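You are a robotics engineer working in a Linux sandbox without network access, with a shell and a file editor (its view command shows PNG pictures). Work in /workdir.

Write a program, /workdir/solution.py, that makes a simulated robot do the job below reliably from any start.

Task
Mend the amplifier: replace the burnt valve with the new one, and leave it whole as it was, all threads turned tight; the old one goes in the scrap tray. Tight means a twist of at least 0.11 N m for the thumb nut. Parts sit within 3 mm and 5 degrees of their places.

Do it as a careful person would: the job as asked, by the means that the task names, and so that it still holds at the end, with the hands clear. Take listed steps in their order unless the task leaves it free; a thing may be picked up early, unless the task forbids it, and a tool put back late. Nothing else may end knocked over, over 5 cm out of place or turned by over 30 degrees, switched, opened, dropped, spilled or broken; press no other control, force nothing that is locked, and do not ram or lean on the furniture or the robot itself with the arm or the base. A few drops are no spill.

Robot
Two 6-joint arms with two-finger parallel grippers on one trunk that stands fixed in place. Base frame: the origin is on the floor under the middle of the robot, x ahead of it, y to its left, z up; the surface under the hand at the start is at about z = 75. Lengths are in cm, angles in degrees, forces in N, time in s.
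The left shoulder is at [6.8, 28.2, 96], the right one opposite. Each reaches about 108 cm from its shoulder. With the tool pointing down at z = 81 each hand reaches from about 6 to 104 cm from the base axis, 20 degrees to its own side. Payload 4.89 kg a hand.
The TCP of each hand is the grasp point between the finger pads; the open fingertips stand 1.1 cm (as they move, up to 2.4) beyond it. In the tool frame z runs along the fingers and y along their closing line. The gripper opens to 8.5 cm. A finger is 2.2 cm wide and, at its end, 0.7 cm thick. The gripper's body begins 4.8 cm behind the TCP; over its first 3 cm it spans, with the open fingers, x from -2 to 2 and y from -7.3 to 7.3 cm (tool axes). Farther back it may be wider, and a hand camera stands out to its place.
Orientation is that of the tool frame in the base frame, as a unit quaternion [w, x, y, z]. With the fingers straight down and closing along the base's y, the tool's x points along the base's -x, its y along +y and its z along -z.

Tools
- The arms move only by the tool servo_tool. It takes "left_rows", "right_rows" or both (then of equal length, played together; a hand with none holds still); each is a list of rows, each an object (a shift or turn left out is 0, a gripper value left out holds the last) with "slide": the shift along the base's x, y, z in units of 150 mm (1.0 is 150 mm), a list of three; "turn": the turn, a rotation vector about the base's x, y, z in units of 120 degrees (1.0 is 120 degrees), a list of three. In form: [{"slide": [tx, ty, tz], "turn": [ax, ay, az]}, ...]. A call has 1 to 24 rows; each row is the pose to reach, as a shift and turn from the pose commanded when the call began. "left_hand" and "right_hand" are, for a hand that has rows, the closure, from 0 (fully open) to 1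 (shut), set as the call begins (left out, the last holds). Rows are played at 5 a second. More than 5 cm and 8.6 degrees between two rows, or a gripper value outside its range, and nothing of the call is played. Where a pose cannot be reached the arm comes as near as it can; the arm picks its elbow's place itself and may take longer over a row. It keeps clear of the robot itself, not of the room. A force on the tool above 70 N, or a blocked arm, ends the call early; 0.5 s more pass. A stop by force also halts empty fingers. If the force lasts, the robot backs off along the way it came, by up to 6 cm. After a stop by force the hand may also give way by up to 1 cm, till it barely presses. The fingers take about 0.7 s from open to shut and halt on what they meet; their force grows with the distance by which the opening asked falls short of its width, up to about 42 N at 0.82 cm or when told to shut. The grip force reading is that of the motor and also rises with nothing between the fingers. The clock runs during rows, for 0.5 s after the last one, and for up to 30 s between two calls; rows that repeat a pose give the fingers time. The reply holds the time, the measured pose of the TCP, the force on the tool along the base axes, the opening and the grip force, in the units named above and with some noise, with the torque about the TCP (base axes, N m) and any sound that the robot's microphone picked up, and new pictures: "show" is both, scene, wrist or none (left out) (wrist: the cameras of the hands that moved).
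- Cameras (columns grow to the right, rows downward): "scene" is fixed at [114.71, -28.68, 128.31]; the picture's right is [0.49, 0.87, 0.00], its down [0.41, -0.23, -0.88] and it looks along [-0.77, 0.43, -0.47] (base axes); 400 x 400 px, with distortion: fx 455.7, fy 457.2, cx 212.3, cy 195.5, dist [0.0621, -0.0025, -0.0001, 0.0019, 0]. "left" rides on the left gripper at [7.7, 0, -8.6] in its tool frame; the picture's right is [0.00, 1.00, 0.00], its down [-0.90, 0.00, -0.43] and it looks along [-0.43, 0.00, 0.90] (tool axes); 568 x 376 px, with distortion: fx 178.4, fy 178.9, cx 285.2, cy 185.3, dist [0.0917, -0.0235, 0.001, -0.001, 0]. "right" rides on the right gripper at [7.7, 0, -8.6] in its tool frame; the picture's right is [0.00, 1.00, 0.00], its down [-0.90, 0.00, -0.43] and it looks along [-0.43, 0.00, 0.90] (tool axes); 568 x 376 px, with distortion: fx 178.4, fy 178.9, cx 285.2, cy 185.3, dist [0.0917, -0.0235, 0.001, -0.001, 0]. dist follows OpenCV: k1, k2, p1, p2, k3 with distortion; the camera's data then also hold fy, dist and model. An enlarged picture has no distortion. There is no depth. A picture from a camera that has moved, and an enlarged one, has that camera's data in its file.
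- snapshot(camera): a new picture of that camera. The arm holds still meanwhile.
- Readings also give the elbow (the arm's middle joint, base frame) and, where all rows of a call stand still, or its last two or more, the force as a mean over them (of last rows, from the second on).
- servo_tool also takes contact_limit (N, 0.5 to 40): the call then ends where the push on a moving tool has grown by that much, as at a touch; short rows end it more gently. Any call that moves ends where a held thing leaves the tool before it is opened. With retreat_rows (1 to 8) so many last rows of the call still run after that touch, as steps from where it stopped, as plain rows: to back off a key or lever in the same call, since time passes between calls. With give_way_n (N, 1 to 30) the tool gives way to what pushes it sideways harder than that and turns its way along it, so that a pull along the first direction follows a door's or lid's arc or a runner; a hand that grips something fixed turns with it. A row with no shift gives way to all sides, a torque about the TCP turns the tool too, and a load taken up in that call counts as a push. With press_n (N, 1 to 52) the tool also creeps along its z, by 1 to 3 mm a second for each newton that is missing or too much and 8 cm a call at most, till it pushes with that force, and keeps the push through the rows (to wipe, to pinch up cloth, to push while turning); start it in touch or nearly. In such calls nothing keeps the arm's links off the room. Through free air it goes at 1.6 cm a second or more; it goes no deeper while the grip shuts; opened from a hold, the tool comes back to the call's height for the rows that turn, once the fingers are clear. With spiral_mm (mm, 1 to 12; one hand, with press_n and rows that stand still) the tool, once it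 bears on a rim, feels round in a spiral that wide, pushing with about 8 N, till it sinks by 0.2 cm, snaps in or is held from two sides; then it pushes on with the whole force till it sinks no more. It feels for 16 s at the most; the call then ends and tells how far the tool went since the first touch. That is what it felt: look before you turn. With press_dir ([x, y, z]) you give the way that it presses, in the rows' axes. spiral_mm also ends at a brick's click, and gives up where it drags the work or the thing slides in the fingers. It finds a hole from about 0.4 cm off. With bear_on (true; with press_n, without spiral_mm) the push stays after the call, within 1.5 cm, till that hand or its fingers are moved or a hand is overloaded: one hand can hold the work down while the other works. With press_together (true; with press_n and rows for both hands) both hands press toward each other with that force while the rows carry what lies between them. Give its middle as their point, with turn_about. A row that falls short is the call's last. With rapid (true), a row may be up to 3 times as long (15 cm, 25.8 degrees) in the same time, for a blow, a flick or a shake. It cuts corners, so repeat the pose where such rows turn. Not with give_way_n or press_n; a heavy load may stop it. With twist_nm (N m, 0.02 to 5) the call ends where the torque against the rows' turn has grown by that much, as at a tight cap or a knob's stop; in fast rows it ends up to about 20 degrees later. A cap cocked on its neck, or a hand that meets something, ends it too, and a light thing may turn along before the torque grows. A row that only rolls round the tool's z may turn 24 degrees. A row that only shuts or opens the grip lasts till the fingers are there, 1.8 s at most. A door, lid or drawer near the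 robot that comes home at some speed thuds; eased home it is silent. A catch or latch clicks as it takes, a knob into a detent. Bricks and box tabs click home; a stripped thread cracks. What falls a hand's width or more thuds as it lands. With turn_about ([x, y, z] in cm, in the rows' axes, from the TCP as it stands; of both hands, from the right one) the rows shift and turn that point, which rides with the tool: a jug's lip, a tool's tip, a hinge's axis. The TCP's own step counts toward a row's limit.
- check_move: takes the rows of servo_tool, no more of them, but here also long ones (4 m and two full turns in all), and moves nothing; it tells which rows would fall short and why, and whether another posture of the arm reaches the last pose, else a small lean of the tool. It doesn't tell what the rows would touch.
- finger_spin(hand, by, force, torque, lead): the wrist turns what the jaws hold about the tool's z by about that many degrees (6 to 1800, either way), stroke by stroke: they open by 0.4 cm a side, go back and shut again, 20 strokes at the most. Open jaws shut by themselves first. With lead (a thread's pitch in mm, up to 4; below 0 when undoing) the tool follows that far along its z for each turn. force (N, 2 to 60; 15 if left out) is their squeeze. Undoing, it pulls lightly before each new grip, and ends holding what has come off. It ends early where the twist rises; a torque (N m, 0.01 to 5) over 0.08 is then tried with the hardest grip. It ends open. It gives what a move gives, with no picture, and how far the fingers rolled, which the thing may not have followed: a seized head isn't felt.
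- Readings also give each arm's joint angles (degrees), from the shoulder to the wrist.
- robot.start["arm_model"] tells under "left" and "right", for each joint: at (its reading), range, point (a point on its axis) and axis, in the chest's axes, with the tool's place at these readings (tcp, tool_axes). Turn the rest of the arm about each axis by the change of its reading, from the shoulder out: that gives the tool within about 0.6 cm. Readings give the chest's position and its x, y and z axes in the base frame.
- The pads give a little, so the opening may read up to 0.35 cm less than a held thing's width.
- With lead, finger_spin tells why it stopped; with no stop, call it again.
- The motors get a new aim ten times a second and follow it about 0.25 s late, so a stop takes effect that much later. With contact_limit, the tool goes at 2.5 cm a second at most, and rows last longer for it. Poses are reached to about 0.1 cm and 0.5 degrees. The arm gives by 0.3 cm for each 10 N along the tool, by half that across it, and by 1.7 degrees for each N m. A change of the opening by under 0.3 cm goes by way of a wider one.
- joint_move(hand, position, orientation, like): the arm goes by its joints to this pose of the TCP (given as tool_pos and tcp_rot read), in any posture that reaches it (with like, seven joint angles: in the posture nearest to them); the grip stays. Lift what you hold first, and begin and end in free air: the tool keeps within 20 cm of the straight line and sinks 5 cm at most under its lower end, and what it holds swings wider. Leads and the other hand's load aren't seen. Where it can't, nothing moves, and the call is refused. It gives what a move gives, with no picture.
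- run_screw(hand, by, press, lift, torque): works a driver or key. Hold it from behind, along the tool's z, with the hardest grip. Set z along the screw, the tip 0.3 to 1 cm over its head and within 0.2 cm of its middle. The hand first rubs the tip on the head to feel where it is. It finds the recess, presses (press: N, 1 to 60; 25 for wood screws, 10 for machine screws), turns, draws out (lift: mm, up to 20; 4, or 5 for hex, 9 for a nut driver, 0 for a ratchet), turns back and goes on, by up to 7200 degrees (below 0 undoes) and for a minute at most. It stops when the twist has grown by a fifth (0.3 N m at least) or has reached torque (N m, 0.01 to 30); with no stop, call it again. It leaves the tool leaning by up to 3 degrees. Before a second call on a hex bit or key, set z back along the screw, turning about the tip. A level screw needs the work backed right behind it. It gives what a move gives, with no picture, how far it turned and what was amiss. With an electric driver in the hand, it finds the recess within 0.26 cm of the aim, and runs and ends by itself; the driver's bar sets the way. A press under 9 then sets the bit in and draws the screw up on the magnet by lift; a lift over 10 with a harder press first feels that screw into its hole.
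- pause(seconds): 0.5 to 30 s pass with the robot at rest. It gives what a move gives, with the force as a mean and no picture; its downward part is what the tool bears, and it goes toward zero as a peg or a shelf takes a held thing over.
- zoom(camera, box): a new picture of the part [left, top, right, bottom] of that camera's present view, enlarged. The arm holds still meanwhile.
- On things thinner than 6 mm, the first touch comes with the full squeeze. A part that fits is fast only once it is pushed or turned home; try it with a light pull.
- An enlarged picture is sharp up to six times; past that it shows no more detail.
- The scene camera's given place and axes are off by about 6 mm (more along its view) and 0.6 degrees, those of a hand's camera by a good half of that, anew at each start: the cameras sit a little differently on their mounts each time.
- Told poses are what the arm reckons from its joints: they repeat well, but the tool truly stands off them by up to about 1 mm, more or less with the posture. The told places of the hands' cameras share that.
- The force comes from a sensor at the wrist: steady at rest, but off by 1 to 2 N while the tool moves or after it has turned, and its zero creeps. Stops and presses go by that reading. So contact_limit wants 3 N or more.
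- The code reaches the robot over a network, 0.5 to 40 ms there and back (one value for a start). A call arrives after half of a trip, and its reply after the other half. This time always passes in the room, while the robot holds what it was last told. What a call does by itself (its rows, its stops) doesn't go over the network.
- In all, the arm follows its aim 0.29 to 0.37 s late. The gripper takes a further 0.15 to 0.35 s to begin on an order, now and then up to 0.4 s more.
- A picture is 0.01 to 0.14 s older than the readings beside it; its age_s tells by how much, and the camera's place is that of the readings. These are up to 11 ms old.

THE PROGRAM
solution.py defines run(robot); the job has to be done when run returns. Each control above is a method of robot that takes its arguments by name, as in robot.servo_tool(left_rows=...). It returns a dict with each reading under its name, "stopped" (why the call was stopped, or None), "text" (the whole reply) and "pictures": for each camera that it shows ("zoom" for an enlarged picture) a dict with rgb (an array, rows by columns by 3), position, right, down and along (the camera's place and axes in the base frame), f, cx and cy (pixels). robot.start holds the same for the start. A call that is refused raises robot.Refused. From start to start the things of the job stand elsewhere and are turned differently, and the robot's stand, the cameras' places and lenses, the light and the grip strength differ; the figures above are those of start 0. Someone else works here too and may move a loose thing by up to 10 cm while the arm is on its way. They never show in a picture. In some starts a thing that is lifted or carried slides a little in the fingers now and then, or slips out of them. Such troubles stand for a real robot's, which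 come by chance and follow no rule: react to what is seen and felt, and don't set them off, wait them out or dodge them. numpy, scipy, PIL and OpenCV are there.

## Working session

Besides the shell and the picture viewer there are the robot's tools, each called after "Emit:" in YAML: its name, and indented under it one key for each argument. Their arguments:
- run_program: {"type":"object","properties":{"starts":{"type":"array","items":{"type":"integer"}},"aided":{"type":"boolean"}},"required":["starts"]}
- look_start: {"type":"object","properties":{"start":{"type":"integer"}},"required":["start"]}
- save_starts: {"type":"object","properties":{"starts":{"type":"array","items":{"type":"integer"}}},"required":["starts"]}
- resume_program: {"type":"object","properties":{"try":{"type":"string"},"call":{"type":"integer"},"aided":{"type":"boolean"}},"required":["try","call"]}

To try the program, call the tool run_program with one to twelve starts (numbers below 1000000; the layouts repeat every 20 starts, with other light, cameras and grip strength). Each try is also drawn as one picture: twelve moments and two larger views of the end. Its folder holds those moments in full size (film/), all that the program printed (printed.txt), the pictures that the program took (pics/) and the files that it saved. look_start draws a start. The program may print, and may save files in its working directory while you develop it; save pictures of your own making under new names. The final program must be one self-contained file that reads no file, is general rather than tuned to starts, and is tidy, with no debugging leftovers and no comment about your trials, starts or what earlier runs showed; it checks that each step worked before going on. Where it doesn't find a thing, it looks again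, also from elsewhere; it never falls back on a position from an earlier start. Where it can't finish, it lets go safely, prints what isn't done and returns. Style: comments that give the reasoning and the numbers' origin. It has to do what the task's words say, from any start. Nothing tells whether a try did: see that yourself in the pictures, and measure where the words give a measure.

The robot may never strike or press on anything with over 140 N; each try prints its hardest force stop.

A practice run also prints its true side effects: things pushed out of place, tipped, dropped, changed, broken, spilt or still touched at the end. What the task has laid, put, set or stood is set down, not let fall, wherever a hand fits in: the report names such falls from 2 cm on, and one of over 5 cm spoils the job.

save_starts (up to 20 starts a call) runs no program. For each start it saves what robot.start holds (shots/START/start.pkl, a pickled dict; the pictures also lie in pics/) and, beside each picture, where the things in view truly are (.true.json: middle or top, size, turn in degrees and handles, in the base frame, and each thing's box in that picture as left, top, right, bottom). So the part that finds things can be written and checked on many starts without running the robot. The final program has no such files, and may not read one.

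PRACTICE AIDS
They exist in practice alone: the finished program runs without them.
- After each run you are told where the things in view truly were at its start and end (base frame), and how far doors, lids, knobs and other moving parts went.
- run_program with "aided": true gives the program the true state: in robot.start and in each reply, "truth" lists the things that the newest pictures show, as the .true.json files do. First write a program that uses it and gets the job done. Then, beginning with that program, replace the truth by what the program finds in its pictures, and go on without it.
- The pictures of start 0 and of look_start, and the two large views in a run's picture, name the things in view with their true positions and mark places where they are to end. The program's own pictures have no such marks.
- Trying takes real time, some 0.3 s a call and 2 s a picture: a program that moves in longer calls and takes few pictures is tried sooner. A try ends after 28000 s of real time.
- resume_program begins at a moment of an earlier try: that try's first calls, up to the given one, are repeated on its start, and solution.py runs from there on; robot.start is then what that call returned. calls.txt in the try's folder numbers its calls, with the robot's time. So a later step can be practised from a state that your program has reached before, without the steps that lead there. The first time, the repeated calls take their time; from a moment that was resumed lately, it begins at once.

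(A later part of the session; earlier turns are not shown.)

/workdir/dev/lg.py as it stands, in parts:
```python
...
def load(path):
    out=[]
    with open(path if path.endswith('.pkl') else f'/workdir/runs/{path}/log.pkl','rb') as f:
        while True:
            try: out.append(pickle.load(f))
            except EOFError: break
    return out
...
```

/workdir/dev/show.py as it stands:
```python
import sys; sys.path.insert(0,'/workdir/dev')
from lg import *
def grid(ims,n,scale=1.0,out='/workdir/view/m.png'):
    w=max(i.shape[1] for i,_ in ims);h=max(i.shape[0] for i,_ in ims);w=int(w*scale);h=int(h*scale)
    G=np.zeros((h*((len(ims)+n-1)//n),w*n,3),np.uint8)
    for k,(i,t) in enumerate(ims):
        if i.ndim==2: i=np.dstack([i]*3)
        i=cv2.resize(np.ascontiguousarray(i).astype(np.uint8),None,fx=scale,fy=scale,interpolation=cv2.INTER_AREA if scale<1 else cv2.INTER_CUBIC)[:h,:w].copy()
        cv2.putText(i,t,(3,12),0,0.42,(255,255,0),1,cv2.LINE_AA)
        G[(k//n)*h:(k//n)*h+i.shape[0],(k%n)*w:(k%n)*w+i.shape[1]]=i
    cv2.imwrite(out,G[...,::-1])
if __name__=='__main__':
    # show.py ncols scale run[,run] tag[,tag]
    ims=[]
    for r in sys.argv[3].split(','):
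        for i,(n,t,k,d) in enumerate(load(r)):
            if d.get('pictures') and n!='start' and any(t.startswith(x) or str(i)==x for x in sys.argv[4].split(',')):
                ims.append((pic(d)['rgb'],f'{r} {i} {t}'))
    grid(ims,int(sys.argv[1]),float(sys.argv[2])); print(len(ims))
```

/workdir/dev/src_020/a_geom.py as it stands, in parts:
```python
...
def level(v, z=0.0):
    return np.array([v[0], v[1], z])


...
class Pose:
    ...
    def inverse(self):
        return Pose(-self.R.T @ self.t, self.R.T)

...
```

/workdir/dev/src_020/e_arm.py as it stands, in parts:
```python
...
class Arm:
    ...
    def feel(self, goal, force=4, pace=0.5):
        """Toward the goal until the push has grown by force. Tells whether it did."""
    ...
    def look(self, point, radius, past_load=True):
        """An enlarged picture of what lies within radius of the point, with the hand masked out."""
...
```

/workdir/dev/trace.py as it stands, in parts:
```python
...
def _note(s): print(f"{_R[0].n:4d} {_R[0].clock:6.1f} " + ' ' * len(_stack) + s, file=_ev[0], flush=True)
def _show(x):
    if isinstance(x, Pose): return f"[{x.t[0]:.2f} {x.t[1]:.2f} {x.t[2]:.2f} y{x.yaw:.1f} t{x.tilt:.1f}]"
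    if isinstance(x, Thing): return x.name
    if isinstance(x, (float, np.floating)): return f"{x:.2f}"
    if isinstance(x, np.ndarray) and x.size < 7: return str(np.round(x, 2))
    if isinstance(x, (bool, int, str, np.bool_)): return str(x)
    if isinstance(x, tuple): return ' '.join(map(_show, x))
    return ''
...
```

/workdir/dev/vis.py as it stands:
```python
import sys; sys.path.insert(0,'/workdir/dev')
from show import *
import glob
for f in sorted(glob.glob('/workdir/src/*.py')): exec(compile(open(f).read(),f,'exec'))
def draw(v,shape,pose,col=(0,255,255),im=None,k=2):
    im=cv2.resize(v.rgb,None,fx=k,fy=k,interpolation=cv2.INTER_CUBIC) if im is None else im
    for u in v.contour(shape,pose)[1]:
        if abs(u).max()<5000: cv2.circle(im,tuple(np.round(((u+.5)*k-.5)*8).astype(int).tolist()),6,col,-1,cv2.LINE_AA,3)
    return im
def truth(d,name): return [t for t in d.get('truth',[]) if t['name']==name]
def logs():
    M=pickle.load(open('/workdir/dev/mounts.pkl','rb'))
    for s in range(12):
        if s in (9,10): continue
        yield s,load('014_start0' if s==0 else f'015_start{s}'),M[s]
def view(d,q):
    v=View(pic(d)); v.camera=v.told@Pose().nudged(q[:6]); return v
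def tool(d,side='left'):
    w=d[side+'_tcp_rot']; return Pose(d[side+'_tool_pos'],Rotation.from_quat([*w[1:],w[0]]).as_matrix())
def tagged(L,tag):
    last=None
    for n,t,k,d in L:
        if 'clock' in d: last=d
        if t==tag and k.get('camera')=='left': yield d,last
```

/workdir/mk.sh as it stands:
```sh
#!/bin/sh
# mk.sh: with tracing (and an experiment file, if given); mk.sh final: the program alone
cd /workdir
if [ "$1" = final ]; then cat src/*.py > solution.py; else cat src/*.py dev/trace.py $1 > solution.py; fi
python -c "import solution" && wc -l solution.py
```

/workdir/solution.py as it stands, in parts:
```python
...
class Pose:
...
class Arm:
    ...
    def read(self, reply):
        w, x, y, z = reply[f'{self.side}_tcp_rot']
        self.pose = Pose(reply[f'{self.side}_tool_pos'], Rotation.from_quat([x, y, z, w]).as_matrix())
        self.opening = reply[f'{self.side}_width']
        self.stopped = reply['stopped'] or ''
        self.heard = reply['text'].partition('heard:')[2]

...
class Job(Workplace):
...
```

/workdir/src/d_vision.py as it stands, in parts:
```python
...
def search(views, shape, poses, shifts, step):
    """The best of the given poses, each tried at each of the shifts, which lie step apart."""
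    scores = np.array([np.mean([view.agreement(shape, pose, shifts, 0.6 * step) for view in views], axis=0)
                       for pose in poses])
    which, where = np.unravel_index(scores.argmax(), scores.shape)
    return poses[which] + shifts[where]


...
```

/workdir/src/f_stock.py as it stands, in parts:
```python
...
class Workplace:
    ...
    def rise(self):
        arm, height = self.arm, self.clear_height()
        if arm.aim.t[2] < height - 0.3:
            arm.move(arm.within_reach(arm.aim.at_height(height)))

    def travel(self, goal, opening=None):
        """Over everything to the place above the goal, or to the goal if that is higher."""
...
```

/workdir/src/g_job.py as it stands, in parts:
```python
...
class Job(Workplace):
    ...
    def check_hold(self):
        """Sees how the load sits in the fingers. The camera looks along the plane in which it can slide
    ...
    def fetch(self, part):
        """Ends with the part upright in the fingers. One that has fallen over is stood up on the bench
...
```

```bash
cd /workdir && cat dev/x5.py | head -8; cat dev/rv.py; cat dev/ev.sh; cat dev/seats.py; ls runs | tail -25; ls runs/022_start38; head -5 runs/022_start38/calls.txt; grep -n "seat \|= held\|^.*! " runs/022_start38/events.txt | tail -60 | cut -c1-220
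```

```text
# drops parts on purpose, to practise the recoveries
CHANCE = {'burnt valve': .7, 'new valve': .7, 'can': .45, 'guard': .15, 'left nut': .2, 'right nut': .2}
def experiment(robot):
    import os, zlib
    rng = np.random.default_rng(zlib.crc32(robot.start['pictures']['scene']['rgb'].tobytes()) + SEED)
    _note(os.getcwd())
from vis import *
class Rb: pass
r0=Rb(); r0.start=pickle.load(open("/workdir/shots/0/start.pkl","rb"))
def setup(run):
    L=load(run); r=Rb(); r.start=pickle.load(open('/workdir/shots/0/start.pkl','rb')); W=Job(r); A=W.arm=W.arms[0]
    return L,W,A
def views_of(L,A,idx,mount):
    out=[]
    for i in idx:
        d=L[i][3]; last=next(L[j][3] for j in range(i,-1,-1) if 'left_width' in L[j][3])
        A.read(last); v=View(pic(d),mount)
        for part in hand_parts(A.opening)[:-2]: v.hide(A.pose(part.reshape(-1,3)))
        out.append(v)
    return out
def zooms(L,tag): return [i for i,(n,t,k,d) in enumerate(L) if n=='zoom' and t.split('/')[-1]==tag and k['camera']=='left']
def tr(L,name,i=None):
    for n,_,k,d in (L if i is None else L[i::-1]):
        for t in d.get('truth',[]):
            if t['name']==name: return t
def mount_of(L,A):
    c=np.array(tr(L,'valve guard')['centre'])
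    m,g=fit_mount(views_of(L,A,zooms(L,"calibrate")[:5],None),Job(r0).guard,Pose(c-.7*Z)); return m,g,0
#!/bin/sh
# ev.sh run from to [exclude-regex]
awk -v a=$2 -v b=$3 '$1>=a && $1<=b' /workdir/runs/$1/events.txt | sed 's/servo_tool stopped in row//; s/(left hand): the force on the tool changed by as m[uch]*//; s/  */ /g' | grep -v -E "${4:-^$}" | cut -c1-170
import sys,glob,re
# every seating: offset of each stop from the first aim, and what came of it
for pat in sys.argv[2:]:
  for f in sorted(glob.glob(f'/workdir/runs/{pat}*/events.txt')):
    on=False
    for l in open(f):
        w=l.split()
        if w[2]=='seat' and 'RAISED' not in l and sys.argv[1] in l: on=True; out=[]
        elif on and w[2]=='!':
            m=re.search(r"pos \[(.*?)\] F \[(.*?)\]",l); out.append(m.group(1).replace(', ','/')+('*' if 'snap' in l else ''))
        elif on and (w[2] in('confirm','tighten') or 'RAISED' in l): on=False; print(f.split('/')[-2],len(out),*out[:1],*(['...']+out[-1:] if len(out)>1 else []))
020_start12
020_start13
020_start5
020_start7
020_start9
021_start1
021_start11
021_start2
021_start3
021_start4
021_start6
021_start8
021_start9
022_start21
022_start22
022_start23
022_start24
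022_start26
022_start28
022_start29
022_start31
022_start34
022_start36
022_start37
022_start38
calls.txt
events.txt
film
film.png
log.pkl
pics
printed.txt
solution.py
1 2.9 s servo_tool
2 5.4 s servo_tool
3 7.9 s servo_tool
4 12.2 s servo_tool
5 12.2 s zoom
287: 691 1462.2 seat RAISED the amplifier is not where it was
296: 702 1474.9 = held [0.15 -0.04 6.48 y90.3 t179.5] slant -0.2 ERR can [-0.03 -0.22  0.24] tilt 0.4/1
297: 702 1474.9 seat can 0.80 8 
303: 705 1481.8 seat RAISED the amplifier is not where it was
312: 716 1494.5 = held [0.15 -0.04 6.48 y90.3 t179.5] slant -0.2 ERR can [-0.   -0.15  0.21] tilt 0.4/1
313: 716 1494.5 seat can 0.80 8 
321: 721 1503.3  = held [0.15 -0.04 6.48 y90.3 t179.5] slant -0.2 ERR can [ 0.03 -0.01  0.22] tilt 0.2/1
322: 723 1509.8  ! servo_tool stopped in row 22 (left hand): the force on the tool changed by as muc [] pos [71.48, 2.79, 87.59] F [-2.2, -0.4, -0.9] T -0.02 w 2.91
323: 723 1509.8 seat RAISED the can did not go home
332: 735 1523.8 = held [0.15 -0.04 6.48 y90.3 t179.5] slant -0.2 ERR can [-0.06 -0.21  0.2 ] tilt 0.4/1
333: 735 1523.8 seat can 0.80 8 
339: 738 1531.1 seat RAISED the amplifier is not where it was
348: 749 1544.1 = held [0.15 -0.04 6.48 y90.3 t179.5] slant -0.2 ERR can [-0.04 -0.13  0.22] tilt 0.5/1
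349: 749 1544.1 seat can 0.80 8 
355: 752 1551.2 seat RAISED the amplifier is not where it was
364: 763 1564.1 = held [0.15 -0.03 6.48 y90.3 t179.5] slant -0.2 ERR can [-0.04 -0.24  0.24] tilt 0.4/1
365: 763 1564.1 seat can 0.80 8 
373: 768 1572.9  = held [0.15 -0.04 6.48 y90.3 t179.5] slant -0.2 ERR can [0.08 0.   0.22] tilt 0.2/1
374: 774 1585.6  ! servo_tool stopped in row 10 (left hand): the force on the tool changed by as muc [] pos [71.06, 3.25, 86.68] F [-0.8, -2.8, 0.1] T 0.0 w 2.91
375: 782 1596.3  ! servo_tool stopped in row 10 (left hand): the force on the tool changed by as muc [] pos [71.23, 3.23, 86.72] F [-0.9, -1.0, 1.1] T 0.02 w 2.91
376: 787 1602.8  ! servo_tool stopped in row 9 (left hand): the force on the tool changed by as much [] pos [71.18, 3.25, 86.68] F [0.0, -0.6, 1.0] T 0.0 w 2.91
377: 794 1612.0  ! servo_tool stopped in row 8 (left hand): the force on the tool changed by as much [] pos [71.03, 3.29, 86.68] F [0.9, -0.3, 1.1] T 0.01 w 2.91
378: 802 1622.5  ! servo_tool stopped in row 9 (left hand): the force on the tool changed by as much [] pos [70.97, 3.21, 86.69] F [0.3, 0.3, 1.0] T 0.0 w 2.91
379: 809 1631.7  ! servo_tool stopped in row 9 (left hand): the force on the tool changed by as much [] pos [71.04, 3.11, 86.68] F [0.1, 0.1, 1.6] T 0.0 w 2.91
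380: 812 1634.8  ! servo_tool  ['heard: pop'] pos [71.1, 3.03, 86.89] F [-0.2, 0.0, -0.3] T 0.0 w 2.91
381: 817 1642.1  ! servo_tool stopped in row 8 (left hand): the force on the tool changed by as much [] pos [71.12, 3.03, 86.71] F [-0.1, 0.0, 2.0] T 0.02 w 2.91
382: 825 1652.6  ! servo_tool stopped in row 8 (left hand): the force on the tool changed by as much [] pos [71.31, 3.22, 86.71] F [-2.9, -1.7, 1.5] T 0.0 w 2.91
383: 833 1663.0  ! servo_tool stopped in row 9 (left hand): the force on the tool changed by as much [] pos [71.32, 3.36, 86.7] F [-0.9, -0.1, 1.2] T -0.02 w 2.91
384: 841 1673.5  ! servo_tool stopped in row 9 (left hand): the force on the tool changed by as much [] pos [71.19, 3.43, 86.69] F [0.3, 0.1, 1.7] T 0.01 w 2.91
385: 848 1682.8  ! servo_tool stopped in row 9 (left hand): the force on the tool changed by as much [] pos [70.97, 3.45, 86.65] F [0.6, 0.3, 0.5] T 0.02 w 2.91
386: 856 1693.3  ! servo_tool stopped in row 9 (left hand): the force on the tool changed by as much [] pos [70.86, 3.33, 86.64] F [-0.3, -0.4, 1.2] T 0.02 w 2.91
387: 861 1699.9  ! servo_tool stopped in row 9 (left hand): the force on the tool changed by as much [] pos [70.77, 3.2, 86.71] F [-0.3, -0.1, 1.8] T -0.01 w 2.91
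388: 869 1710.5  ! servo_tool stopped in row 9 (left hand): the force on the tool changed by as much [] pos [70.88, 3.1, 86.74] F [0.6, 0.2, 1.7] T 0.02 w 2.91
389: 877 1720.8  ! servo_tool stopped in row 8 (left hand): the force on the tool changed by as much [] pos [71.0, 2.93, 86.74] F [0.1, 0.1, 0.5] T -0.01 w 2.91
390: 882 1727.3  ! servo_tool stopped in row 8 (left hand): the force on the tool changed by as much [] pos [71.15, 2.94, 86.73] F [0.3, -0.3, 1.0] T 0.01 w 2.91
391: 890 1737.5  ! servo_tool stopped in row 8 (left hand): the force on the tool changed by as much [] pos [71.26, 3.05, 86.75] F [-0.2, -0.3, 1.4] T 0.0 w 2.91
392: 891 1738.4 seat RAISED the can did not go home
402: 903 1752.7 = held [-0.23 -0.04 6.58 y90.3 t177.2] slant 2.8 ERR can [ 0.02 -0.12  0.13] tilt 2.7/3
403: 903 1752.7 seat can 0.80 8 
411: 908 1761.9  = held [-0.23 -0.05 6.58 y90.3 t177.2] slant 2.8 ERR can [ 0.02 -0.16  0.12] tilt 0.1/0
412: 912 1772.2  ! servo_tool stopped in row 10 (left hand): the force on the tool changed by as muc [] pos [71.42, 2.8, 86.69] F [0.4, -0.2, 0.5] T 0.0 w 2.91
413: 920 1783.0  ! servo_tool stopped in row 10 (left hand): the force on the tool changed by as muc [] pos [71.49, 2.83, 86.68] F [-5.8, -1.0, 0.7] T -0.01 w 2.91
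414: 926 1791.4  ! servo_tool stopped in row 10 (left hand): the force on the tool changed by as muc [] pos [71.47, 2.93, 86.68] F [-5.9, -2.1, 0.7] T 0.0 w 2.91
415: 935 1803.5  ! servo_tool stopped in row 10 (left hand): the force on the tool changed by as muc [] pos [71.37, 2.95, 86.7] F [0.1, -0.1, 0.8] T 0.0 w 2.91
416: 942 1812.8  ! servo_tool stopped in row 9 (left hand): the force on the tool changed by as much [] pos [71.28, 2.86, 86.7] F [-0.5, 0.1, 1.6] T 0.01 w 2.91
417: 950 1823.6  ! servo_tool stopped in row 10 (left hand): the force on the tool changed by as muc [] pos [71.35, 2.78, 86.72] F [0.6, 0.2, 1.8] T 0.03 w 2.91
418: 958 1834.4  ! servo_tool stopped in row 10 (left hand): the force on the tool changed by as muc [] pos [71.51, 2.67, 86.69] F [-0.7, -0.2, 1.0] T 0.02 w 2.91
419: 966 1845.2  ! servo_tool stopped in row 10 (left hand): the force on the tool changed by as muc [] pos [71.67, 2.86, 86.68] F [1.3, -0.1, 0.7] T -0.01 w 2.91
420: 973 1854.6  ! servo_tool stopped in row 10 (left hand): the force on the tool changed by as muc [] pos [71.65, 3.0, 86.7] F [-0.7, -0.2, 1.1] T 0.01 w 2.91
421: 981 1865.3  ! servo_tool stopped in row 10 (left hand): the force on the tool changed by as muc [] pos [71.52, 3.11, 86.7] F [0.2, 0.8, 0.4] T 0.03 w 2.91
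422: 989 1876.1  ! servo_tool stopped in row 10 (left hand): the force on the tool changed by as muc [] pos [71.34, 3.08, 86.69] F [-0.8, 0.3, 1.3] T -0.01 w 2.91
423: 997 1886.6  ! servo_tool stopped in row 9 (left hand): the force on the tool changed by as much [] pos [71.15, 2.96, 86.69] F [0.0, 0.8, 1.7] T 0.02 w 2.91
424:1005 1897.4  ! servo_tool stopped in row 10 (left hand): the force on the tool changed by as muc [] pos [71.13, 2.87, 86.71] F [-0.1, -0.4, 1.1] T -0.01 w 2.91
425:1013 1907.9  ! servo_tool stopped in row 9 (left hand): the force on the tool changed by as much [] pos [71.11, 2.69, 86.7] F [1.0, -0.3, 1.4] T -0.02 w 2.91
426:1021 1918.6  ! servo_tool stopped in row 10 (left hand): the force on the tool changed by as muc [] pos [71.34, 2.67, 86.7] F [-0.5, 0.5, 1.1] T 0.0 w 2.91
427:1029 1929.2  ! servo_tool stopped in row 9 (left hand): the force on the tool changed by as much [] pos [71.56, 2.63, 86.68] F [0.2, -0.1, 1.0] T -0.01 w 2.91
428:1037 1940.1  ! servo_tool stopped in row 10 (left hand): the force on the tool changed by as muc [] pos [71.62, 2.7, 86.69] F [0.6, 0.4, 0.5] T 0.02 w 2.91
429:1038 1941.0 seat RAISED the can did not go home
435:1043 1951.9   ! servo_tool stopped in row 18 (left hand): the force on the tool changed by as muc [] pos [78.53, -0.03, 90.09] F [0.5, 0.2, 0.6] T 0.01 w 2.91
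438:1044 1952.9 ! servo_tool stopped in row 2 (left hand): the force on the tool changed by as much [] pos [78.53, -0.03, 90.09] F [0.0, -0.2, 0.0] T 0.0 w 2.91
```

```bash
cd /workdir && cat dev/vis.py | head -40; tail -3 dev/x5.py; cat >> dev/trace.py <<'EOF'


# state at the start of each step, for resumed tries
def _pp(p): return p and (p.t, p.R)
def _up(p): return p and Pose(*p)
def _dump(job):
    things = {t.name: (_pp(t.pose), t.fitted, t.lost) for t in (job.amplifier, job.tray, *job.parts)}
    arms = [(_pp(a.mount), a.load and a.load.name, _pp(a.held), _pp(a.aim), _pp(a.pose), a.opening) for a in job.arms]
    return dict(things=things, arms=arms, arm=job.arm and job.arms.index(job.arm), bench=job.bench,
                clutter=job.clutter and np.array(job.clutter.data), n=_R[0].n)
def restore(run, step):
    """The job as it stood before that step of that run."""
    s = pickle.load(open(f'/workdir/runs/{run}/state_{step}.pkl', 'rb'))
    robot = _R[0]; now = robot.start
    start = pickle.load(open(f'/workdir/runs/{run}/log.pkl', 'rb'))[3]
    for p in start['pictures'].values(): p['rgb'] = cv2.imdecode(p['rgb'], -1)
    robot.start = start; job = Job(robot)
    names = {t.name: t for t in (job.amplifier, job.tray, *job.parts)}
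    for k, (p, f, l) in s['things'].items(): names[k].pose, names[k].fitted, names[k].lost = _up(p), f, l
    for a, (m, load, held, aim, pose, op) in zip(job.arms, s['arms']):
        a.mount, a.load, a.held, a.aim, a.pose, a.opening = _up(m), load and names[load], _up(held), _up(aim), _up(pose), op
    job.arm, job.bench, job.clutter = job.arms[s['arm']], s['bench'], cKDTree(s['clutter'])
    _count[0] = step
    return job
_persist, _count = Job.persist, [0]
def _new_persist(self, step, *a):
    if self.arm: pickle.dump(_dump(self), open(f'state_{_count[0]}.pkl', 'wb'))
    _note(f'STEP {_count[0]}'); _count[0] += 1
    return _persist(self, step, *a)
Job.persist = _new_persist
EOF
cat > dev/replay.py <<'EOF'
# replay.py run : plays the log back through /workdir/solution.py to write the state files
import sys, os, pickle, shutil, cv2, tempfile
sys.path.insert(0,'/workdir')
import solution as S
run=sys.argv[1]; src=f'/workdir/runs/{run}'
f=open(src+'/log.pkl','rb')
def nxt():
    n,t,k,d=pickle.load(f)
    for p in d['pictures'].values(): p['rgb']=cv2.imdecode(p['rgb'],-1)
    return n,k,d
class R:
    Refused=type('Refused',(Exception,),{})
    def __getattr__(s,name):
        def call(**kw):
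            n,k,d=nxt(); assert n==name,(n,name); return d
        return call
r=R(); r.start=nxt()[2]
d=tempfile.mkdtemp(); os.chdir(d)
try: S.run(r)
except BaseException as e: print('ended',repr(e))
for x in os.listdir(d):
    if x.startswith('state_'): shutil.copy(x,src)
print(os.popen('grep STEP events.txt').read()); shutil.rmtree(d)
EOF
./mk.sh dev/x5.py && (time python dev/replay.py 022_start38) 2>&1 | tail -30
```

```text
import sys; sys.path.insert(0,'/workdir/dev')
from show import *
import glob
for f in sorted(glob.glob('/workdir/src/*.py')): exec(compile(open(f).read(),f,'exec'))
def draw(v,shape,pose,col=(0,255,255),im=None,k=2):
    im=cv2.resize(v.rgb,None,fx=k,fy=k,interpolation=cv2.INTER_CUBIC) if im is None else im
    for u in v.contour(shape,pose)[1]:
        if abs(u).max()<5000: cv2.circle(im,tuple(np.round(((u+.5)*k-.5)*8).astype(int).tolist()),6,col,-1,cv2.LINE_AA,3)
    return im
def truth(d,name): return [t for t in d.get('truth',[]) if t['name']==name]
def logs():
    M=pickle.load(open('/workdir/dev/mounts.pkl','rb'))
    for s in range(12):
        if s in (9,10): continue
        yield s,load('014_start0' if s==0 else f'015_start{s}'),M[s]
def view(d,q):
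    v=View(pic(d)); v.camera=v.told@Pose().nudged(q[:6]); return v
def tool(d,side='left'):
    w=d[side+'_tcp_rot']; return Pose(d[side+'_tool_pos'],Rotation.from_quat([*w[1:],w[0]]).as_matrix())
def tagged(L,tag):
    last=None
    for n,t,k,d in L:
        if 'clock' in d: last=d
        if t==tag and k.get('camera')=='left': yield d,last
    _run(robot)
SEED = 0
CHANCE = dict.fromkeys(CHANCE, 0)
1399 solution.py
the can did not go home; trying again
the can did not go home; trying again
the can did not go home; trying again
the amplifier is not where it was; trying again
the amplifier is not where it was; trying again
the can did not go home; trying again
the amplifier is not where it was; trying again
the amplifier is not where it was; trying again
the can did not go home; trying again
the can did not go home; trying again
Stopped: too many setbacks. Not done: put the can back; put the guard back; screw the left nut tight; screw the right nut tight; take the hand away.
   0    0.0 STEP 0
  64  105.7 STEP 1
  87  348.4 STEP 2
 109  591.0 STEP 3
 127  626.2 STEP 4
 145  664.4 STEP 5
 194  756.4 STEP 6
 227  811.2 STEP 7


real	0m30.804s
user	0m30.417s
sys	0m2.389s
```

```bash
cd /workdir && cat > dev/x6.py <<'EOF'


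def tru(robot, job, name):
    a = job.arm; p = a.pose; a.look(p(5 * Z), 6); a.pose = p
    return {t['name']: (t['centre'], t.get('tilt')) for t in robot.truth if t['name'] in name}
def experiment(robot):
    job = restore('022_start38', 7); arm = job.arm; can = job.can
    amp = job.amplifier.pose
    job.fetch(can)
    hand = amp @ can.home @ arm.held.inverse()
    _note(f'hand {_show(hand)} amp {_show(amp)}')
    job.travel(hand)
    job.check_hold()
    hand = amp @ can.home @ arm.held.inverse()
    for off in ((0, 0), (0.12, 0), (0, 0.15), (-0.15, -0.1), (0.2, -0.15)):
        off = level(off)
        hit = arm.feel(hand + off + 1.3 * Z)
        _note(f'OFF {off} hit {hit} {_show(arm.pose)} ' + str(tru(robot, job, ('screening can', 'new valve'))))
        r = robot.servo_tool(left_rows=[{}] * 2, press_n=8, spiral_mm=3); arm.read(r); arm.aim = arm.pose
        _note(f'SPIRAL {r["text"][:400]!r}')
        _note(f'now {_show(arm.pose)} high {arm.pose.t[2] - hand.t[2]:.2f} ' + str(tru(robot, job, ('screening can', 'new valve'))))
        arm.feel(arm.aim + 1.5 * Z, force=20)
        job.rise(); job.travel(hand); job.check_hold()
        hand = amp @ can.home @ arm.held.inverse()
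EOF
./mk.sh dev/x6.py
```

```text
1383 solution.py
```

Emit:
resume_program:
  try: "022_start38"
  call: 227
  aided: true

```text
start 38: the program ran to its end; ended at 928 s after 56 calls; force stops 0; side effects: va can is still touched; picture: runs/023_start38/film.png
truly, at the start (base frame, cm): valve guard middle [71.0, 3.0, 87.2], turned -90.0 degrees; new valve middle [69.2, 16.4, 77.8], turned 33.0 degrees; power valve middle [71.0, 7.4, 83.1], turned -90.0 degrees; power valve middle [71.0, -1.4, 83.1], turned -90.0 degrees; screening can middle [71.0, 3.0, 82.7], turned -90.0 degrees; thumb nut middle [71.0, 11.5, 88.7], turned -90.0 degrees; thumb nut middle [71.0, -5.5, 88.7], turned -90.0 degrees; burnt valve middle [71.0, 3.0, 82.2], turned -90.0 degrees; scrap top [75.0, -17.0, 75.4], turned -90.0 degrees; valve holder middle [75.0, 20.0, 76.2], turned -90.0 degrees; amplifier middle [74.0, 3.0, 81.9], turned -90.0 degrees
truly, at the end (base frame, cm): valve guard middle [67.0, 44.0, 75.7], turned -90.0 degrees; new valve middle [71.2, 3.0, 82.2], turned 32.0 degrees; power valve middle [71.0, 7.4, 83.1], turned -90.0 degrees; power valve middle [71.0, -1.4, 83.1], turned -90.0 degrees; screening can middle [71.1, 3.1, 94.6], turned -76.0 degrees; thumb nut middle [66.9, 24.9, 75.7], turned -93.0 degrees; thumb nut middle [74.0, 30.0, 75.7], turned -91.0 degrees; burnt valve middle [74.7, -17.5, 76.5], turned 91.0 degrees; scrap top [75.0, -17.0, 75.4], turned -90.0 degrees; amplifier middle [74.0, 3.0, 81.9], turned -90.0 degrees; valve holder middle [75.0, 20.0, 76.2], turned -90.0 degrees; battery middle [90.0, 5.0, 75.7], turned -104.0 degrees; tin lid middle [90.0, -9.0, 77.8], turned -90.0 degrees; scrap tray middle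 [75.0, -17.0, 76.4], turned -90.0 degrees; battery middle [91.0, 8.3, 75.7], turned -82.0 degrees; pick tin middle [90.0, -9.0, 76.5], turned -90.0 degrees
truly, parts that move: charger switch turns from -12 (shut) to 12 (open) degrees: -12 at the start, -12 to -12 on the way, -12 at the end; dock switch turns from -12 (shut) to 12 (open) degrees: -12 at the start, -12 to -12 on the way, -12 at the end; copy button slides from 0 (shut) to 2 (open) mm: -0 at the start, -0 to -0 on the way, -0 at the end
```

```bash
cd /workdir; cut -c1-520 runs/023_start38/events.txt | grep -v " fit " | tail -60; cat runs/023_start38/printed.txt | head
```

```text
   0  811.2 take can
   0  811.2  best can 
   0  811.2  = [77.00 38.88 82.06 y-165.1 t180.0]
   3  821.9  glance can
   4  821.9  =  [77.01 38.89 75.06 y104.9 t0.1] ERR can [ 0.11 -0.11  0.07] tilt 0.1/0
   6  825.6  glance can
   7  825.6  =  [77.00 38.89 75.06 y104.9 t0.1] ERR can [ 0.09 -0.1   0.07] tilt 0.1/0
  11  833.6 check_hold 
  12  833.6 = held [0.17 -0.08 6.89 y90.2 t179.0] slant -0.6 ERR can [ 0.04 -0.13  0.1 ] tilt 0.2/0
  12  833.6 hand [71.02 2.72 86.15 y90.2 t179.0] amp [71.04 2.83 75.05 y0.0 t0.0]
  14  839.9 check_hold 
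  15  839.9 = held [0.17 -0.08 6.89 y90.2 t179.0] slant -0.6 ERR can [ 0.05 -0.04  0.14] tilt 0.5/1
  17  844.8 OFF [0. 0. 0.] hit False [71.15 2.65 87.44 y90.5 t178.6] {'new valve': ([71.0, 2.9, 82.2], 2), 'screening can': ([71.2, 2.9, 83.9], 1)}
  18  851.6 ! servo_tool stopped in row 2 (left hand): it sank and bears again, or is held from ['heard: snap'] pos [70.98, 2.79, 86.15] F [0.3, 0.4, 1.2] T 0.03 w 3.04
  18  851.6 SPIRAL 'clock: 851.6\nleft_tool_pos: [70.98, 2.79, 86.15]\nleft_tcp_rot: [0.006, 0.705, 0.71, -0.005]\nleft_wrist_force: [0.3, 0.4, 1.2]\nleft_mean force: [-1.03, 0.37, 6.56]\nleft_ft_torque: [-0.11, 0.05, 0.03]\nleft_width: 3.04\nleft_gripper_force: 33.4\nleft_joint angles: [20.7, 43.1, 0.0, 72.2, 115.8, 89.2, -68.9]\nleft_elbow: [32.9, 31.11, 127.1]\nright_tool_pos: [39.94, -36.0, 110.0]\nright_tcp_rot: [0.001, 0.'
  19  851.6 now [70.98 2.79 86.15 y90.4 t179.1] high -0.00 {'new valve': ([71.0, 2.9, 82.2], 2), 'screening can': ([71.0, 3.0, 82.7], 0)}
  20  852.9 ! servo_tool  ['heard: pop'] pos [70.99, 2.78, 87.67] F [-0.4, -0.4, -0.9] T -0.01 w 3.04
  22  856.3 check_hold 
  23  856.3 = held [0.17 -0.07 6.82 y90.2 t179.0] slant -0.6 ERR can [ 0.02 -0.03  0.16] tilt 0.2/1
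  25  861.4 OFF [0.12 0.   0.  ] hit False [71.13 2.70 87.42 y90.4 t179.0] {'new valve': ([71.0, 2.9, 82.2], 2), 'screening can': ([71.2, 2.9, 84.0], 1)}
  26  867.6 ! servo_tool stopped in row 2 (left hand): it sank and bears again, or is held from ['heard: snap'] pos [70.97, 2.78, 86.15] F [0.6, 0.5, 1.4] T 0.01 w 3.04
  26  867.6 SPIRAL 'clock: 867.6\nleft_tool_pos: [70.97, 2.78, 86.15]\nleft_tcp_rot: [0.007, 0.707, 0.708, -0.003]\nleft_wrist_force: [0.6, 0.5, 1.4]\nleft_mean force: [-0.11, 0.24, 6.55]\nleft_ft_torque: [0.02, 0.15, 0.01]\nleft_width: 3.04\nleft_gripper_force: 32.6\nleft_joint angles: [20.7, 43.0, 0.0, 72.4, 116.1, 89.4, -69.2]\nleft_elbow: [32.9, 31.1, 127.09]\nright_tool_pos: [39.95, -36.01, 109.99]\nright_tcp_rot: [0.001, '
  27  867.6 now [70.97 2.78 86.15 y90.1 t179.1] high 0.07 {'new valve': ([71.0, 2.9, 82.2], 2), 'screening can': ([71.0, 3.0, 82.7], 0)}
  28  868.9 ! servo_tool  ['heard: pop'] pos [70.93, 2.78, 87.64] F [0.2, -0.4, -0.3] T -0.01 w 3.04
  30  872.3 check_hold 
  31  872.3 = held [0.17 -0.07 6.79 y90.2 t179.0] slant -0.6 ERR can [ 0.   -0.05  0.17] tilt 0.5/1
  33  877.4 OFF [0.   0.15 0.  ] hit False [70.98 2.92 87.33 y90.2 t178.4] {'new valve': ([71.0, 2.9, 82.2], 2), 'screening can': ([71.1, 3.1, 83.9], 1)}
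  34  883.4 ! servo_tool stopped in row 2 (left hand): it sank and bears again, or is held from ['heard: snap'] pos [70.91, 2.79, 86.12] F [1.9, -1.4, 2.8] T 0.0 w 3.04
  34  883.4 SPIRAL 'clock: 883.4\nleft_tool_pos: [70.91, 2.79, 86.12]\nleft_tcp_rot: [0.015, 0.707, 0.707, -0.005]\nleft_wrist_force: [1.9, -1.4, 2.8]\nleft_mean force: [0.11, 0.41, 6.85]\nleft_ft_torque: [0.04, 0.12, 0.0]\nleft_width: 3.04\nleft_gripper_force: 33.0\nleft_joint angles: [20.6, 42.6, 0.0, 73.4, 117.3, 88.8, -69.4]\nleft_elbow: [32.7, 31.21, 127.29]\nright_tool_pos: [39.96, -36.01, 109.99]\nright_tcp_rot: [0.001, '
  35  883.4 now [70.91 2.79 86.12 y90.0 t178.2] high 0.07 {'new valve': ([71.0, 2.9, 82.2], 1), 'screening can': ([71.0, 3.0, 82.7], 0)}
  36  884.7 ! servo_tool  ['heard: pop'] pos [70.87, 2.82, 87.61] F [0.0, 0.2, -0.2] T 0.0 w 3.04
  38  888.1 check_hold 
  39  888.1 = held [0.17 -0.09 6.75 y90.2 t179.0] slant -0.6 ERR can [-0.02 -0.09  0.14] tilt 0.5/1
  41  893.2 OFF [-0.15 -0.1   0.  ] hit False [70.87 2.62 87.29 y90.0 t178.5] {'new valve': ([71.0, 2.9, 82.2], 1), 'screening can': ([70.9, 2.9, 83.9], 1)}
  42  895.5 ! servo_tool stopped in row 2 (left hand): it sank and bears again, or is held from ['heard: snap'] pos [70.97, 2.76, 86.09] F [1.0, -0.1, 1.4] T 0.01 w 3.04
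  42  895.5 SPIRAL 'clock: 895.5\nleft_tool_pos: [70.97, 2.76, 86.09]\nleft_tcp_rot: [0.005, 0.707, 0.707, -0.002]\nleft_wrist_force: [1.0, -0.1, 1.4]\nleft_mean force: [-0.54, 1.55, 4.87]\nleft_ft_torque: [0.05, 0.18, 0.01]\nleft_width: 3.04\nleft_gripper_force: 33.6\nleft_joint angles: [20.8, 43.1, 0.0, 72.2, 115.8, 89.5, -69.2]\nleft_elbow: [32.91, 31.02, 127.01]\nright_tool_pos: [39.94, -36.01, 110.0]\nright_tcp_rot: [0.001'
  43  895.5 now [70.97 2.76 86.09 y90.0 t179.4] high 0.09 {'new valve': ([71.0, 2.9, 82.2], 1), 'screening can': ([71.0, 3.0, 82.7], 0)}
  44  896.8 ! servo_tool  ['heard: pop'] pos [70.94, 2.76, 87.62] F [-0.2, 0.2, -0.2] T -0.01 w 3.04
  46  900.2 check_hold 
  47  900.2 = held [0.17 -0.08 6.75 y90.2 t179.0] slant -0.6 ERR can [ 0.   -0.08  0.13] tilt 0.3/1
  49  905.1 OFF [ 0.2  -0.15  0.  ] hit False [71.17 2.57 87.33 y90.0 t179.1] {'new valve': ([71.0, 2.9, 82.2], 2), 'screening can': ([71.2, 2.8, 83.9], 1)}
  50  922.6 SPIRAL 'clock: 922.6\nleft_tool_pos: [71.31, 2.62, 86.69]\nleft_tcp_rot: [0.005, 0.712, 0.702, -0.002]\nleft_wrist_force: [-7.9, 3.5, 10.1]\nleft_mean force: [-2.92, 0.32, 7.57]\nleft_ft_torque: [0.09, 0.68, -0.02]\nleft_width: 2.96\nleft_gripper_force: 30.5\nleft_joint angles: [20.8, 43.4, 0.0, 70.9, 114.6, 89.5, -69.9]\nleft_elbow: [32.99, 31.0, 126.9]\nright_tool_pos: [39.9, -36.0, 110.02]\nright_tcp_rot: [0.002,'
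  51  922.6 now [71.31 2.62 86.69 y89.2 t179.4] high 0.68 {'new valve': ([71.1, 2.9, 82.2], 2), 'screening can': ([71.3, 2.9, 83.5], 1)}
  55  928.4 check_hold 
  56  928.4 = held [0.17 -0.09 6.58 y90.2 t179.0] slant -0.6 ERR can [-0.04 -0.2   0.13] tilt 0.3/1
```

```bash
cd /workdir && for p in valve guard nut; do echo == $p; python dev/seats.py $p 020 022; done; python - <<'EOF'
import pickle
f=open('/workdir/runs/023_start38/log.pkl','rb')
while True:
    try: n,t,k,d=pickle.load(f)
    except EOFError: break
    if 'spiral_mm' in k: print(d['stopped'], '|', d['text'].split('chest axes')[1][55:400].replace('\n',' / '))
EOF
```

```text
== valve
020_start10 1 71.12/13.01/84.76*
020_start12 1 61.05/2.8/84.71*
020_start13 1 66.02/12.82/84.53*
020_start5 1 66.02/12.91/84.66*
020_start7 1 66.1/-2.09/84.7*
022_start21 1 66.02/7.87/84.73*
022_start22 26 76.06/7.82/84.69* ... 76.25/7.66/85.39
022_start22 1 76.04/7.9/84.66*
022_start23 1 70.97/17.99/84.69*
022_start24 1 61.0/12.9/84.7*
022_start26 24 76.04/17.93/84.57* ... 76.18/17.79/85.63
022_start26 1 76.02/17.97/84.55*
022_start28 1 61.03/2.96/84.8*
022_start29 1 66.06/-1.93/84.74*
022_start31 1 76.01/12.92/84.66*
022_start34 1 65.97/13.04/84.6*
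022_start36 1 76.0/2.93/84.67*
022_start37 1 61.04/7.86/84.7*
022_start38 1 71.05/2.81/84.82*
== guard
020_start10 1 69.95/38.74/93.49
020_start10 1 71.12/13.05/89.46
020_start12 1 60.98/2.97/88.89
020_start13 1 65.95/13.01/88.9
020_start5 1 65.98/12.89/89.11
020_start7 1 66.06/-1.93/88.89
022_start21 1 66.02/8.02/88.95
022_start22 1 75.98/8.01/89.26
022_start23 1 71.01/18.06/88.87
022_start24 1 60.94/12.99/88.87
022_start26 1 76.0/18.0/88.94
022_start28 1 61.1/3.11/89.0
022_start29 1 66.04/-1.85/88.88
022_start31 1 76.02/13.03/88.92
022_start34 1 65.97/12.95/88.82
022_start36 1 76.03/2.93/88.91
022_start37 1 60.98/7.88/89.67
== nut
020_start10 5 71.07/21.58/91.46 ... 70.92/21.53/91.19
020_start10 4 71.19/4.46/91.43 ... 71.1/4.59/91.53
020_start12 2 60.92/11.56/91.19 ... 60.86/11.44/91.12
020_start12 2 60.97/-5.58/91.12 ... 61.03/-5.54/91.07
020_start13 2 65.92/21.52/91.09 ... 65.93/21.47/91.05
020_start13 1 66.05/25.09/93.52
020_start13 4 65.94/4.39/91.52 ... 65.94/4.47/91.02
020_start5 2 65.98/21.5/91.41 ... 65.99/21.43/91.34
020_start5 2 65.97/4.49/91.07 ... 65.98/4.43/91.02
020_start7 5 65.98/6.58/92.06 ... 65.87/6.52/91.7
020_start7 2 66.07/-10.46/91.17 ... 66.08/-10.45/91.08
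022_start21 2 65.97/16.57/91.12 ... 66.02/16.5/91.05
022_start21 2 66.06/-0.58/91.11 ... 66.11/-0.52/91.05
022_start22 2 75.93/16.55/91.23 ... 75.9/16.44/91.15
022_start22 2 75.98/-0.57/91.21 ... 76.03/-0.6/91.17
022_start23 2 71.0/26.51/91.05 ... 70.92/26.51/91.08
022_start23 2 70.89/9.59/91.07 ... 70.88/9.47/90.99
022_start24 2 60.98/21.5/91.11 ... 61.01/21.47/91.04
022_start24 2 60.92/4.57/91.09 ... 60.93/4.48/91.02
022_start26 2 76.05/26.45/91.12 ... 76.03/26.53/91.03
022_start26 2 75.95/9.54/91.03 ... 75.92/9.48/90.96
022_start28 2 61.01/11.53/91.24 ... 61.02/11.51/91.21
022_start28 2 61.07/-5.47/91.26 ... 61.07/-5.52/91.21
022_start29 2 65.97/6.63/91.12 ... 65.92/6.54/91.07
022_start29 2 66.04/-10.43/91.11 ... 66.04/-10.46/91.04
022_start31 2 75.92/21.59/91.1 ... 75.92/21.5/91.02
022_start31 2 76.02/4.49/91.13 ... 76.09/4.49/91.07
022_start34 2 65.9/21.51/90.96 ... 65.9/21.47/90.91
022_start34 2 65.92/4.5/90.97 ... 65.92/4.49/90.89
022_start36 5 76.12/11.33/91.48 ... 76.09/11.51/91.28
022_start36 2 75.96/-5.49/91.14 ... 75.98/-5.51/91.1
022_start37 17 61.0/16.42/91.62 ... 61.19/16.31/91.82
022_start37 17 60.95/16.44/92.04 ... 61.12/16.3/92.37
022_start37 4 60.91/16.44/92.37 ... 61.13/16.52/92.83
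022_start37 17 60.97/16.38/91.64 ... 61.07/16.31/91.63
022_start37 17 60.88/16.37/91.63 ... 61.16/16.3/91.65
022_start37 17 61.01/16.48/91.66 ... 61.11/16.26/91.68
022_start37 17 60.93/16.44/91.88 ... 61.1/16.25/91.87
022_start37 17 60.88/16.42/91.89 ... 61.16/16.28/91.88
022_start37 17 60.94/16.42/92.19 ... 61.16/16.3/92.51
022_start37 1 61.05/8.01/94.28
stopped in row 2 (left hand): it sank and bears again, or is held from two sides; the commanded pose is now the measured one | eard: snap / stopped in row 2 (left hand): it sank and bears again, or is held from two sides; the commanded pose is now the measured one
stopped in row 2 (left hand): it sank and bears again, or is held from two sides; the commanded pose is now the measured one | eard: snap / stopped in row 2 (left hand): it sank and bears again, or is held from two sides; the commanded pose is now the measured one
stopped in row 2 (left hand): it sank and bears again, or is held from two sides; the commanded pose is now the measured one | .0001, 1.0]] / heard: snap / stopped in row 2 (left hand): it sank and bears again, or is held from two sides; the commanded pose is now the measured one
stopped in row 2 (left hand): it sank and bears again, or is held from two sides; the commanded pose is now the measured one | eard: snap / stopped in row 2 (left hand): it sank and bears again, or is held from two sides; the commanded pose is now the measured one
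None | .0001, 1.0]]
```

```bash
cd /workdir && cat dev/drops.py; python dev/drops.py 015 016 017 019 020 022 | cut -c1-220; grep -l "slipped" runs/*/printed.txt
```

```text
import sys,glob,re
sys.path.insert(0,'/workdir/dev')
from lg import *
TR={'guard':'valve guard','can':'screening can','left nut':'thumb nut','right nut':'thumb nut'}
for pat in sys.argv[1:]:
  for f in sorted(glob.glob(f'/workdir/runs/{pat}*/events.txt')):
    ls=open(f).read().split('\n'); last=-9; done=set()
    for i,l in enumerate(ls):
        w=l.split()
        if 'DROP' in l: last=int(w[0]); src=l[l.index('['):]
        m=re.search(r'RAISED the (.*) slipped',l)
        if m and int(w[0]) not in done:
            done.add(int(w[0])); inj=int(w[0])-last<4
            nxt=next((x for x in ls[i:] if f'ERR {m.group(1)}' in x and '= True' in x),'not found')
            print(f.split('/')[-2],w[0],m.group(1),'INJ '+src[:20] if inj else 'NATURAL','->',re.sub(' +',' ',nxt).strip()[:110])
020_start10 270 guard NATURAL -> 296 919.0 = True [78.41 49.88 75.05 y2.2 t2.6] ERR guard [ 0.15 -1.12 0.1 ] tilt 2.6/0
020_start12 75 left nut NATURAL -> 101 150.3 = True [61.04 11.50 88.09 y6.3 t0.0] ERR left nut [ 0.04 -0. 0.13] tilt 0.0/0
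020_start13 355 right nut NATURAL -> 381 1147.0 = True [67.08 38.98 74.96 y5.8 t0.0] ERR right nut [-0.02 -0.02 -0. ] tilt 0.0/0
020_start13 395 right nut NATURAL -> 477 1280.3 = True [72.63 46.76 74.91 y4.3 t0.0] ERR right nut [ 0.03 -0.04 -0.05] tilt 0.0/0
020_start5 270 guard NATURAL -> 297 889.1 = True [63.62 56.01 75.00 y1.5 t0.0] ERR guard [0.02 0.01 0.05] tilt 0.0/0
022_start37 85 left nut NATURAL -> 111 364.4 = True [55.23 27.40 75.09 y-4.8 t0.0] ERR left nut [ 0.03 -0. 0.13] tilt 0.0/180
022_start37 730 left nut NATURAL -> 757 1620.2 = True [61.54 16.46 88.78 y-6.1 t39.7] ERR left nut [ 0. -0.05 0.15] tilt 39.7/140
022_start37 1673 left nut NATURAL -> not found
runs/020_start10/printed.txt
runs/020_start12/printed.txt
runs/020_start13/printed.txt
runs/020_start5/printed.txt
runs/021_start1/printed.txt
runs/021_start11/printed.txt
runs/021_start2/printed.txt
runs/021_start3/printed.txt
runs/021_start4/printed.txt
runs/021_start6/printed.txt
runs/021_start8/printed.txt
runs/021_start9/printed.txt
runs/022_start37/printed.txt
```

```bash
cd /workdir && cat dev/lg.py; cat > dev/t24.py <<'EOF'
import sys,glob,re
sys.path.insert(0,'/workdir/dev')
from lg import *
import numpy as np
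TR={'guard':'valve guard','can':'screening can','left nut':'thumb nut','right nut':'thumb nut'}
for f in sorted(glob.glob(f'/workdir/runs/{sys.argv[1]}*/events.txt')):
    run=f.split('/')[-2]; L=load(run)
    amp=next(t for n,_,k,d in L for t in d.get('truth',[]) if t['name']=='amplifier')['centre']; o=np.array([amp[0]-3,amp[1],75])
    for l in open(f):
        m=re.search(r'DROP (.*) from \[(\S+) (\S+) (\S+) y\S+ t(\S+)\]',l)
        if not m: continue
        i=int(l.split()[0]); p=np.array([float(x) for x in m.groups()[1:4]])
        ts=[t for n,_,k,d in L[i+1:i+25] for t in d.get('truth',[]) if t['name']==TR.get(m.group(1),m.group(1))]
        ts=[t for t in ts if not(t['name']=='thumb nut' and abs(t['centre'][2]-88.7)<.1)]
        t=min(ts,key=lambda t:np.linalg.norm(t['centre'][:2]-p[:2])) if ts else None
        print(run,i,m.group(1),'from',np.round(p-o,1),'->',t and (np.round(t['centre']-o,1),t.get('tilt'),t.get('yaw')))
EOF
python dev/t24.py 021
```

```text
import pickle,sys,numpy as np,cv2
def load(path):
    out=[]
    with open(path if path.endswith('.pkl') else f'/workdir/runs/{path}/log.pkl','rb') as f:
        while True:
            try: out.append(pickle.load(f))
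            except EOFError: break
    return out
def pic(d,cam=None):
    ps=d['pictures']; p=dict(ps[cam] if cam else list(ps.values())[0]); p['rgb']=cv2.imdecode(p['rgb'],1)
    for k in ('position','right','down','along'): p[k]=np.array(p[k],float)
    return p
if __name__=='__main__':
    L=load(sys.argv[1]); t0,t1=float(sys.argv[2]),float(sys.argv[3]); names=sys.argv[4:]
    for i,(n,tag,kw,d) in enumerate(L):
        if t0<=d.get('clock',-1)<=t1:
            s='right' if 'right_rows' in kw or kw.get('hand')=='right' or kw.get('camera')=='right' else 'left'
            k={a:(len(b) if 'rows' in a else (round(b,2) if isinstance(b,float) else b)) for a,b in kw.items() if a not in('box','camera')}
            print(i,n[:5],tag,k,d['clock'],d[s+'_tool_pos'],'F',d[s+'_wrist_force'],'w',d[s+'_width'],'g',d[s+'_gripper_force'],(d['stopped'] or '')[:60],[l for l in d['text'].split('\n') if 'heard' in l],[(t['centre'],t['tilt']) for t in d.get('truth',[]) if t['name'] in names])
021_start1 86 left nut from [-6.  15.9 13.6] -> (array([-5.3, 16.3,  0.7]), 0, -74.0)
021_start1 172 guard from [-2.2 29.1 16.2] -> (array([ 2. , 27. ,  0.7]), 180, -112.0)
021_start11 86 left nut from [-5.1 20.   0.3] -> (array([-5.1, 20. ,  0.7]), 0, -93.0)
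021_start11 136 guard from [-1.2 12.1 16. ] -> (array([-6.2, 10.3,  0.7]), 180, -100.0)
021_start2 140 can from [ 3.  19.5 16. ] -> (array([12.4, 25.7,  1.5]), 90, 4.0)
021_start3 140 can from [ 0.  -0.1 13.7] -> (array([0. , 0. , 7.7]), 0, -91.0)
021_start3 247 new valve from [-5.2 17.2 15. ] -> (array([-5.1, 17.3,  2.8]), 0, -151.0)
021_start4 148 can from [-2.7 23.  15.9] -> (array([-2.8, 22.9,  3.5]), 0, 10.0)
021_start4 219 burnt valve from [  2.2 -17.2  14.4] -> (array([  1.5, -17.7,   1.5]), 90, 148.0)
021_start4 290 new valve from [ 0.5 27.4 15.9] -> (array([ 4.4, 26. ,  1.1]), 90, -110.0)
021_start6 174 burnt valve from [  0.5 -16.8  14.4] -> (array([ -7.2, -28.9,   1.4]), 102, 5.0)
021_start6 285 new valve from [ 4.   2.7 15.9] -> (array([ 2.8, -1.2,  5.3]), 90, -57.0)
021_start8 126 guard from [-2.8 30.  16.2] -> (array([-5.5, 30. ,  0.7]), 0, -114.0)
021_start8 253 new valve from [-0.3 -2.3 16. ] -> (array([-9.3, -1.7,  1.1]), 90, 108.0)
021_start9 141 can from [-0.1 -0.1  9.9] -> (array([0. , 0. , 7.8]), 0, -90.0)
021_start9 212 burnt valve from [ 0.1 -1.5 16. ] -> (array([ 0.1, -2.1,  7.1]), 5, 157.0)
```

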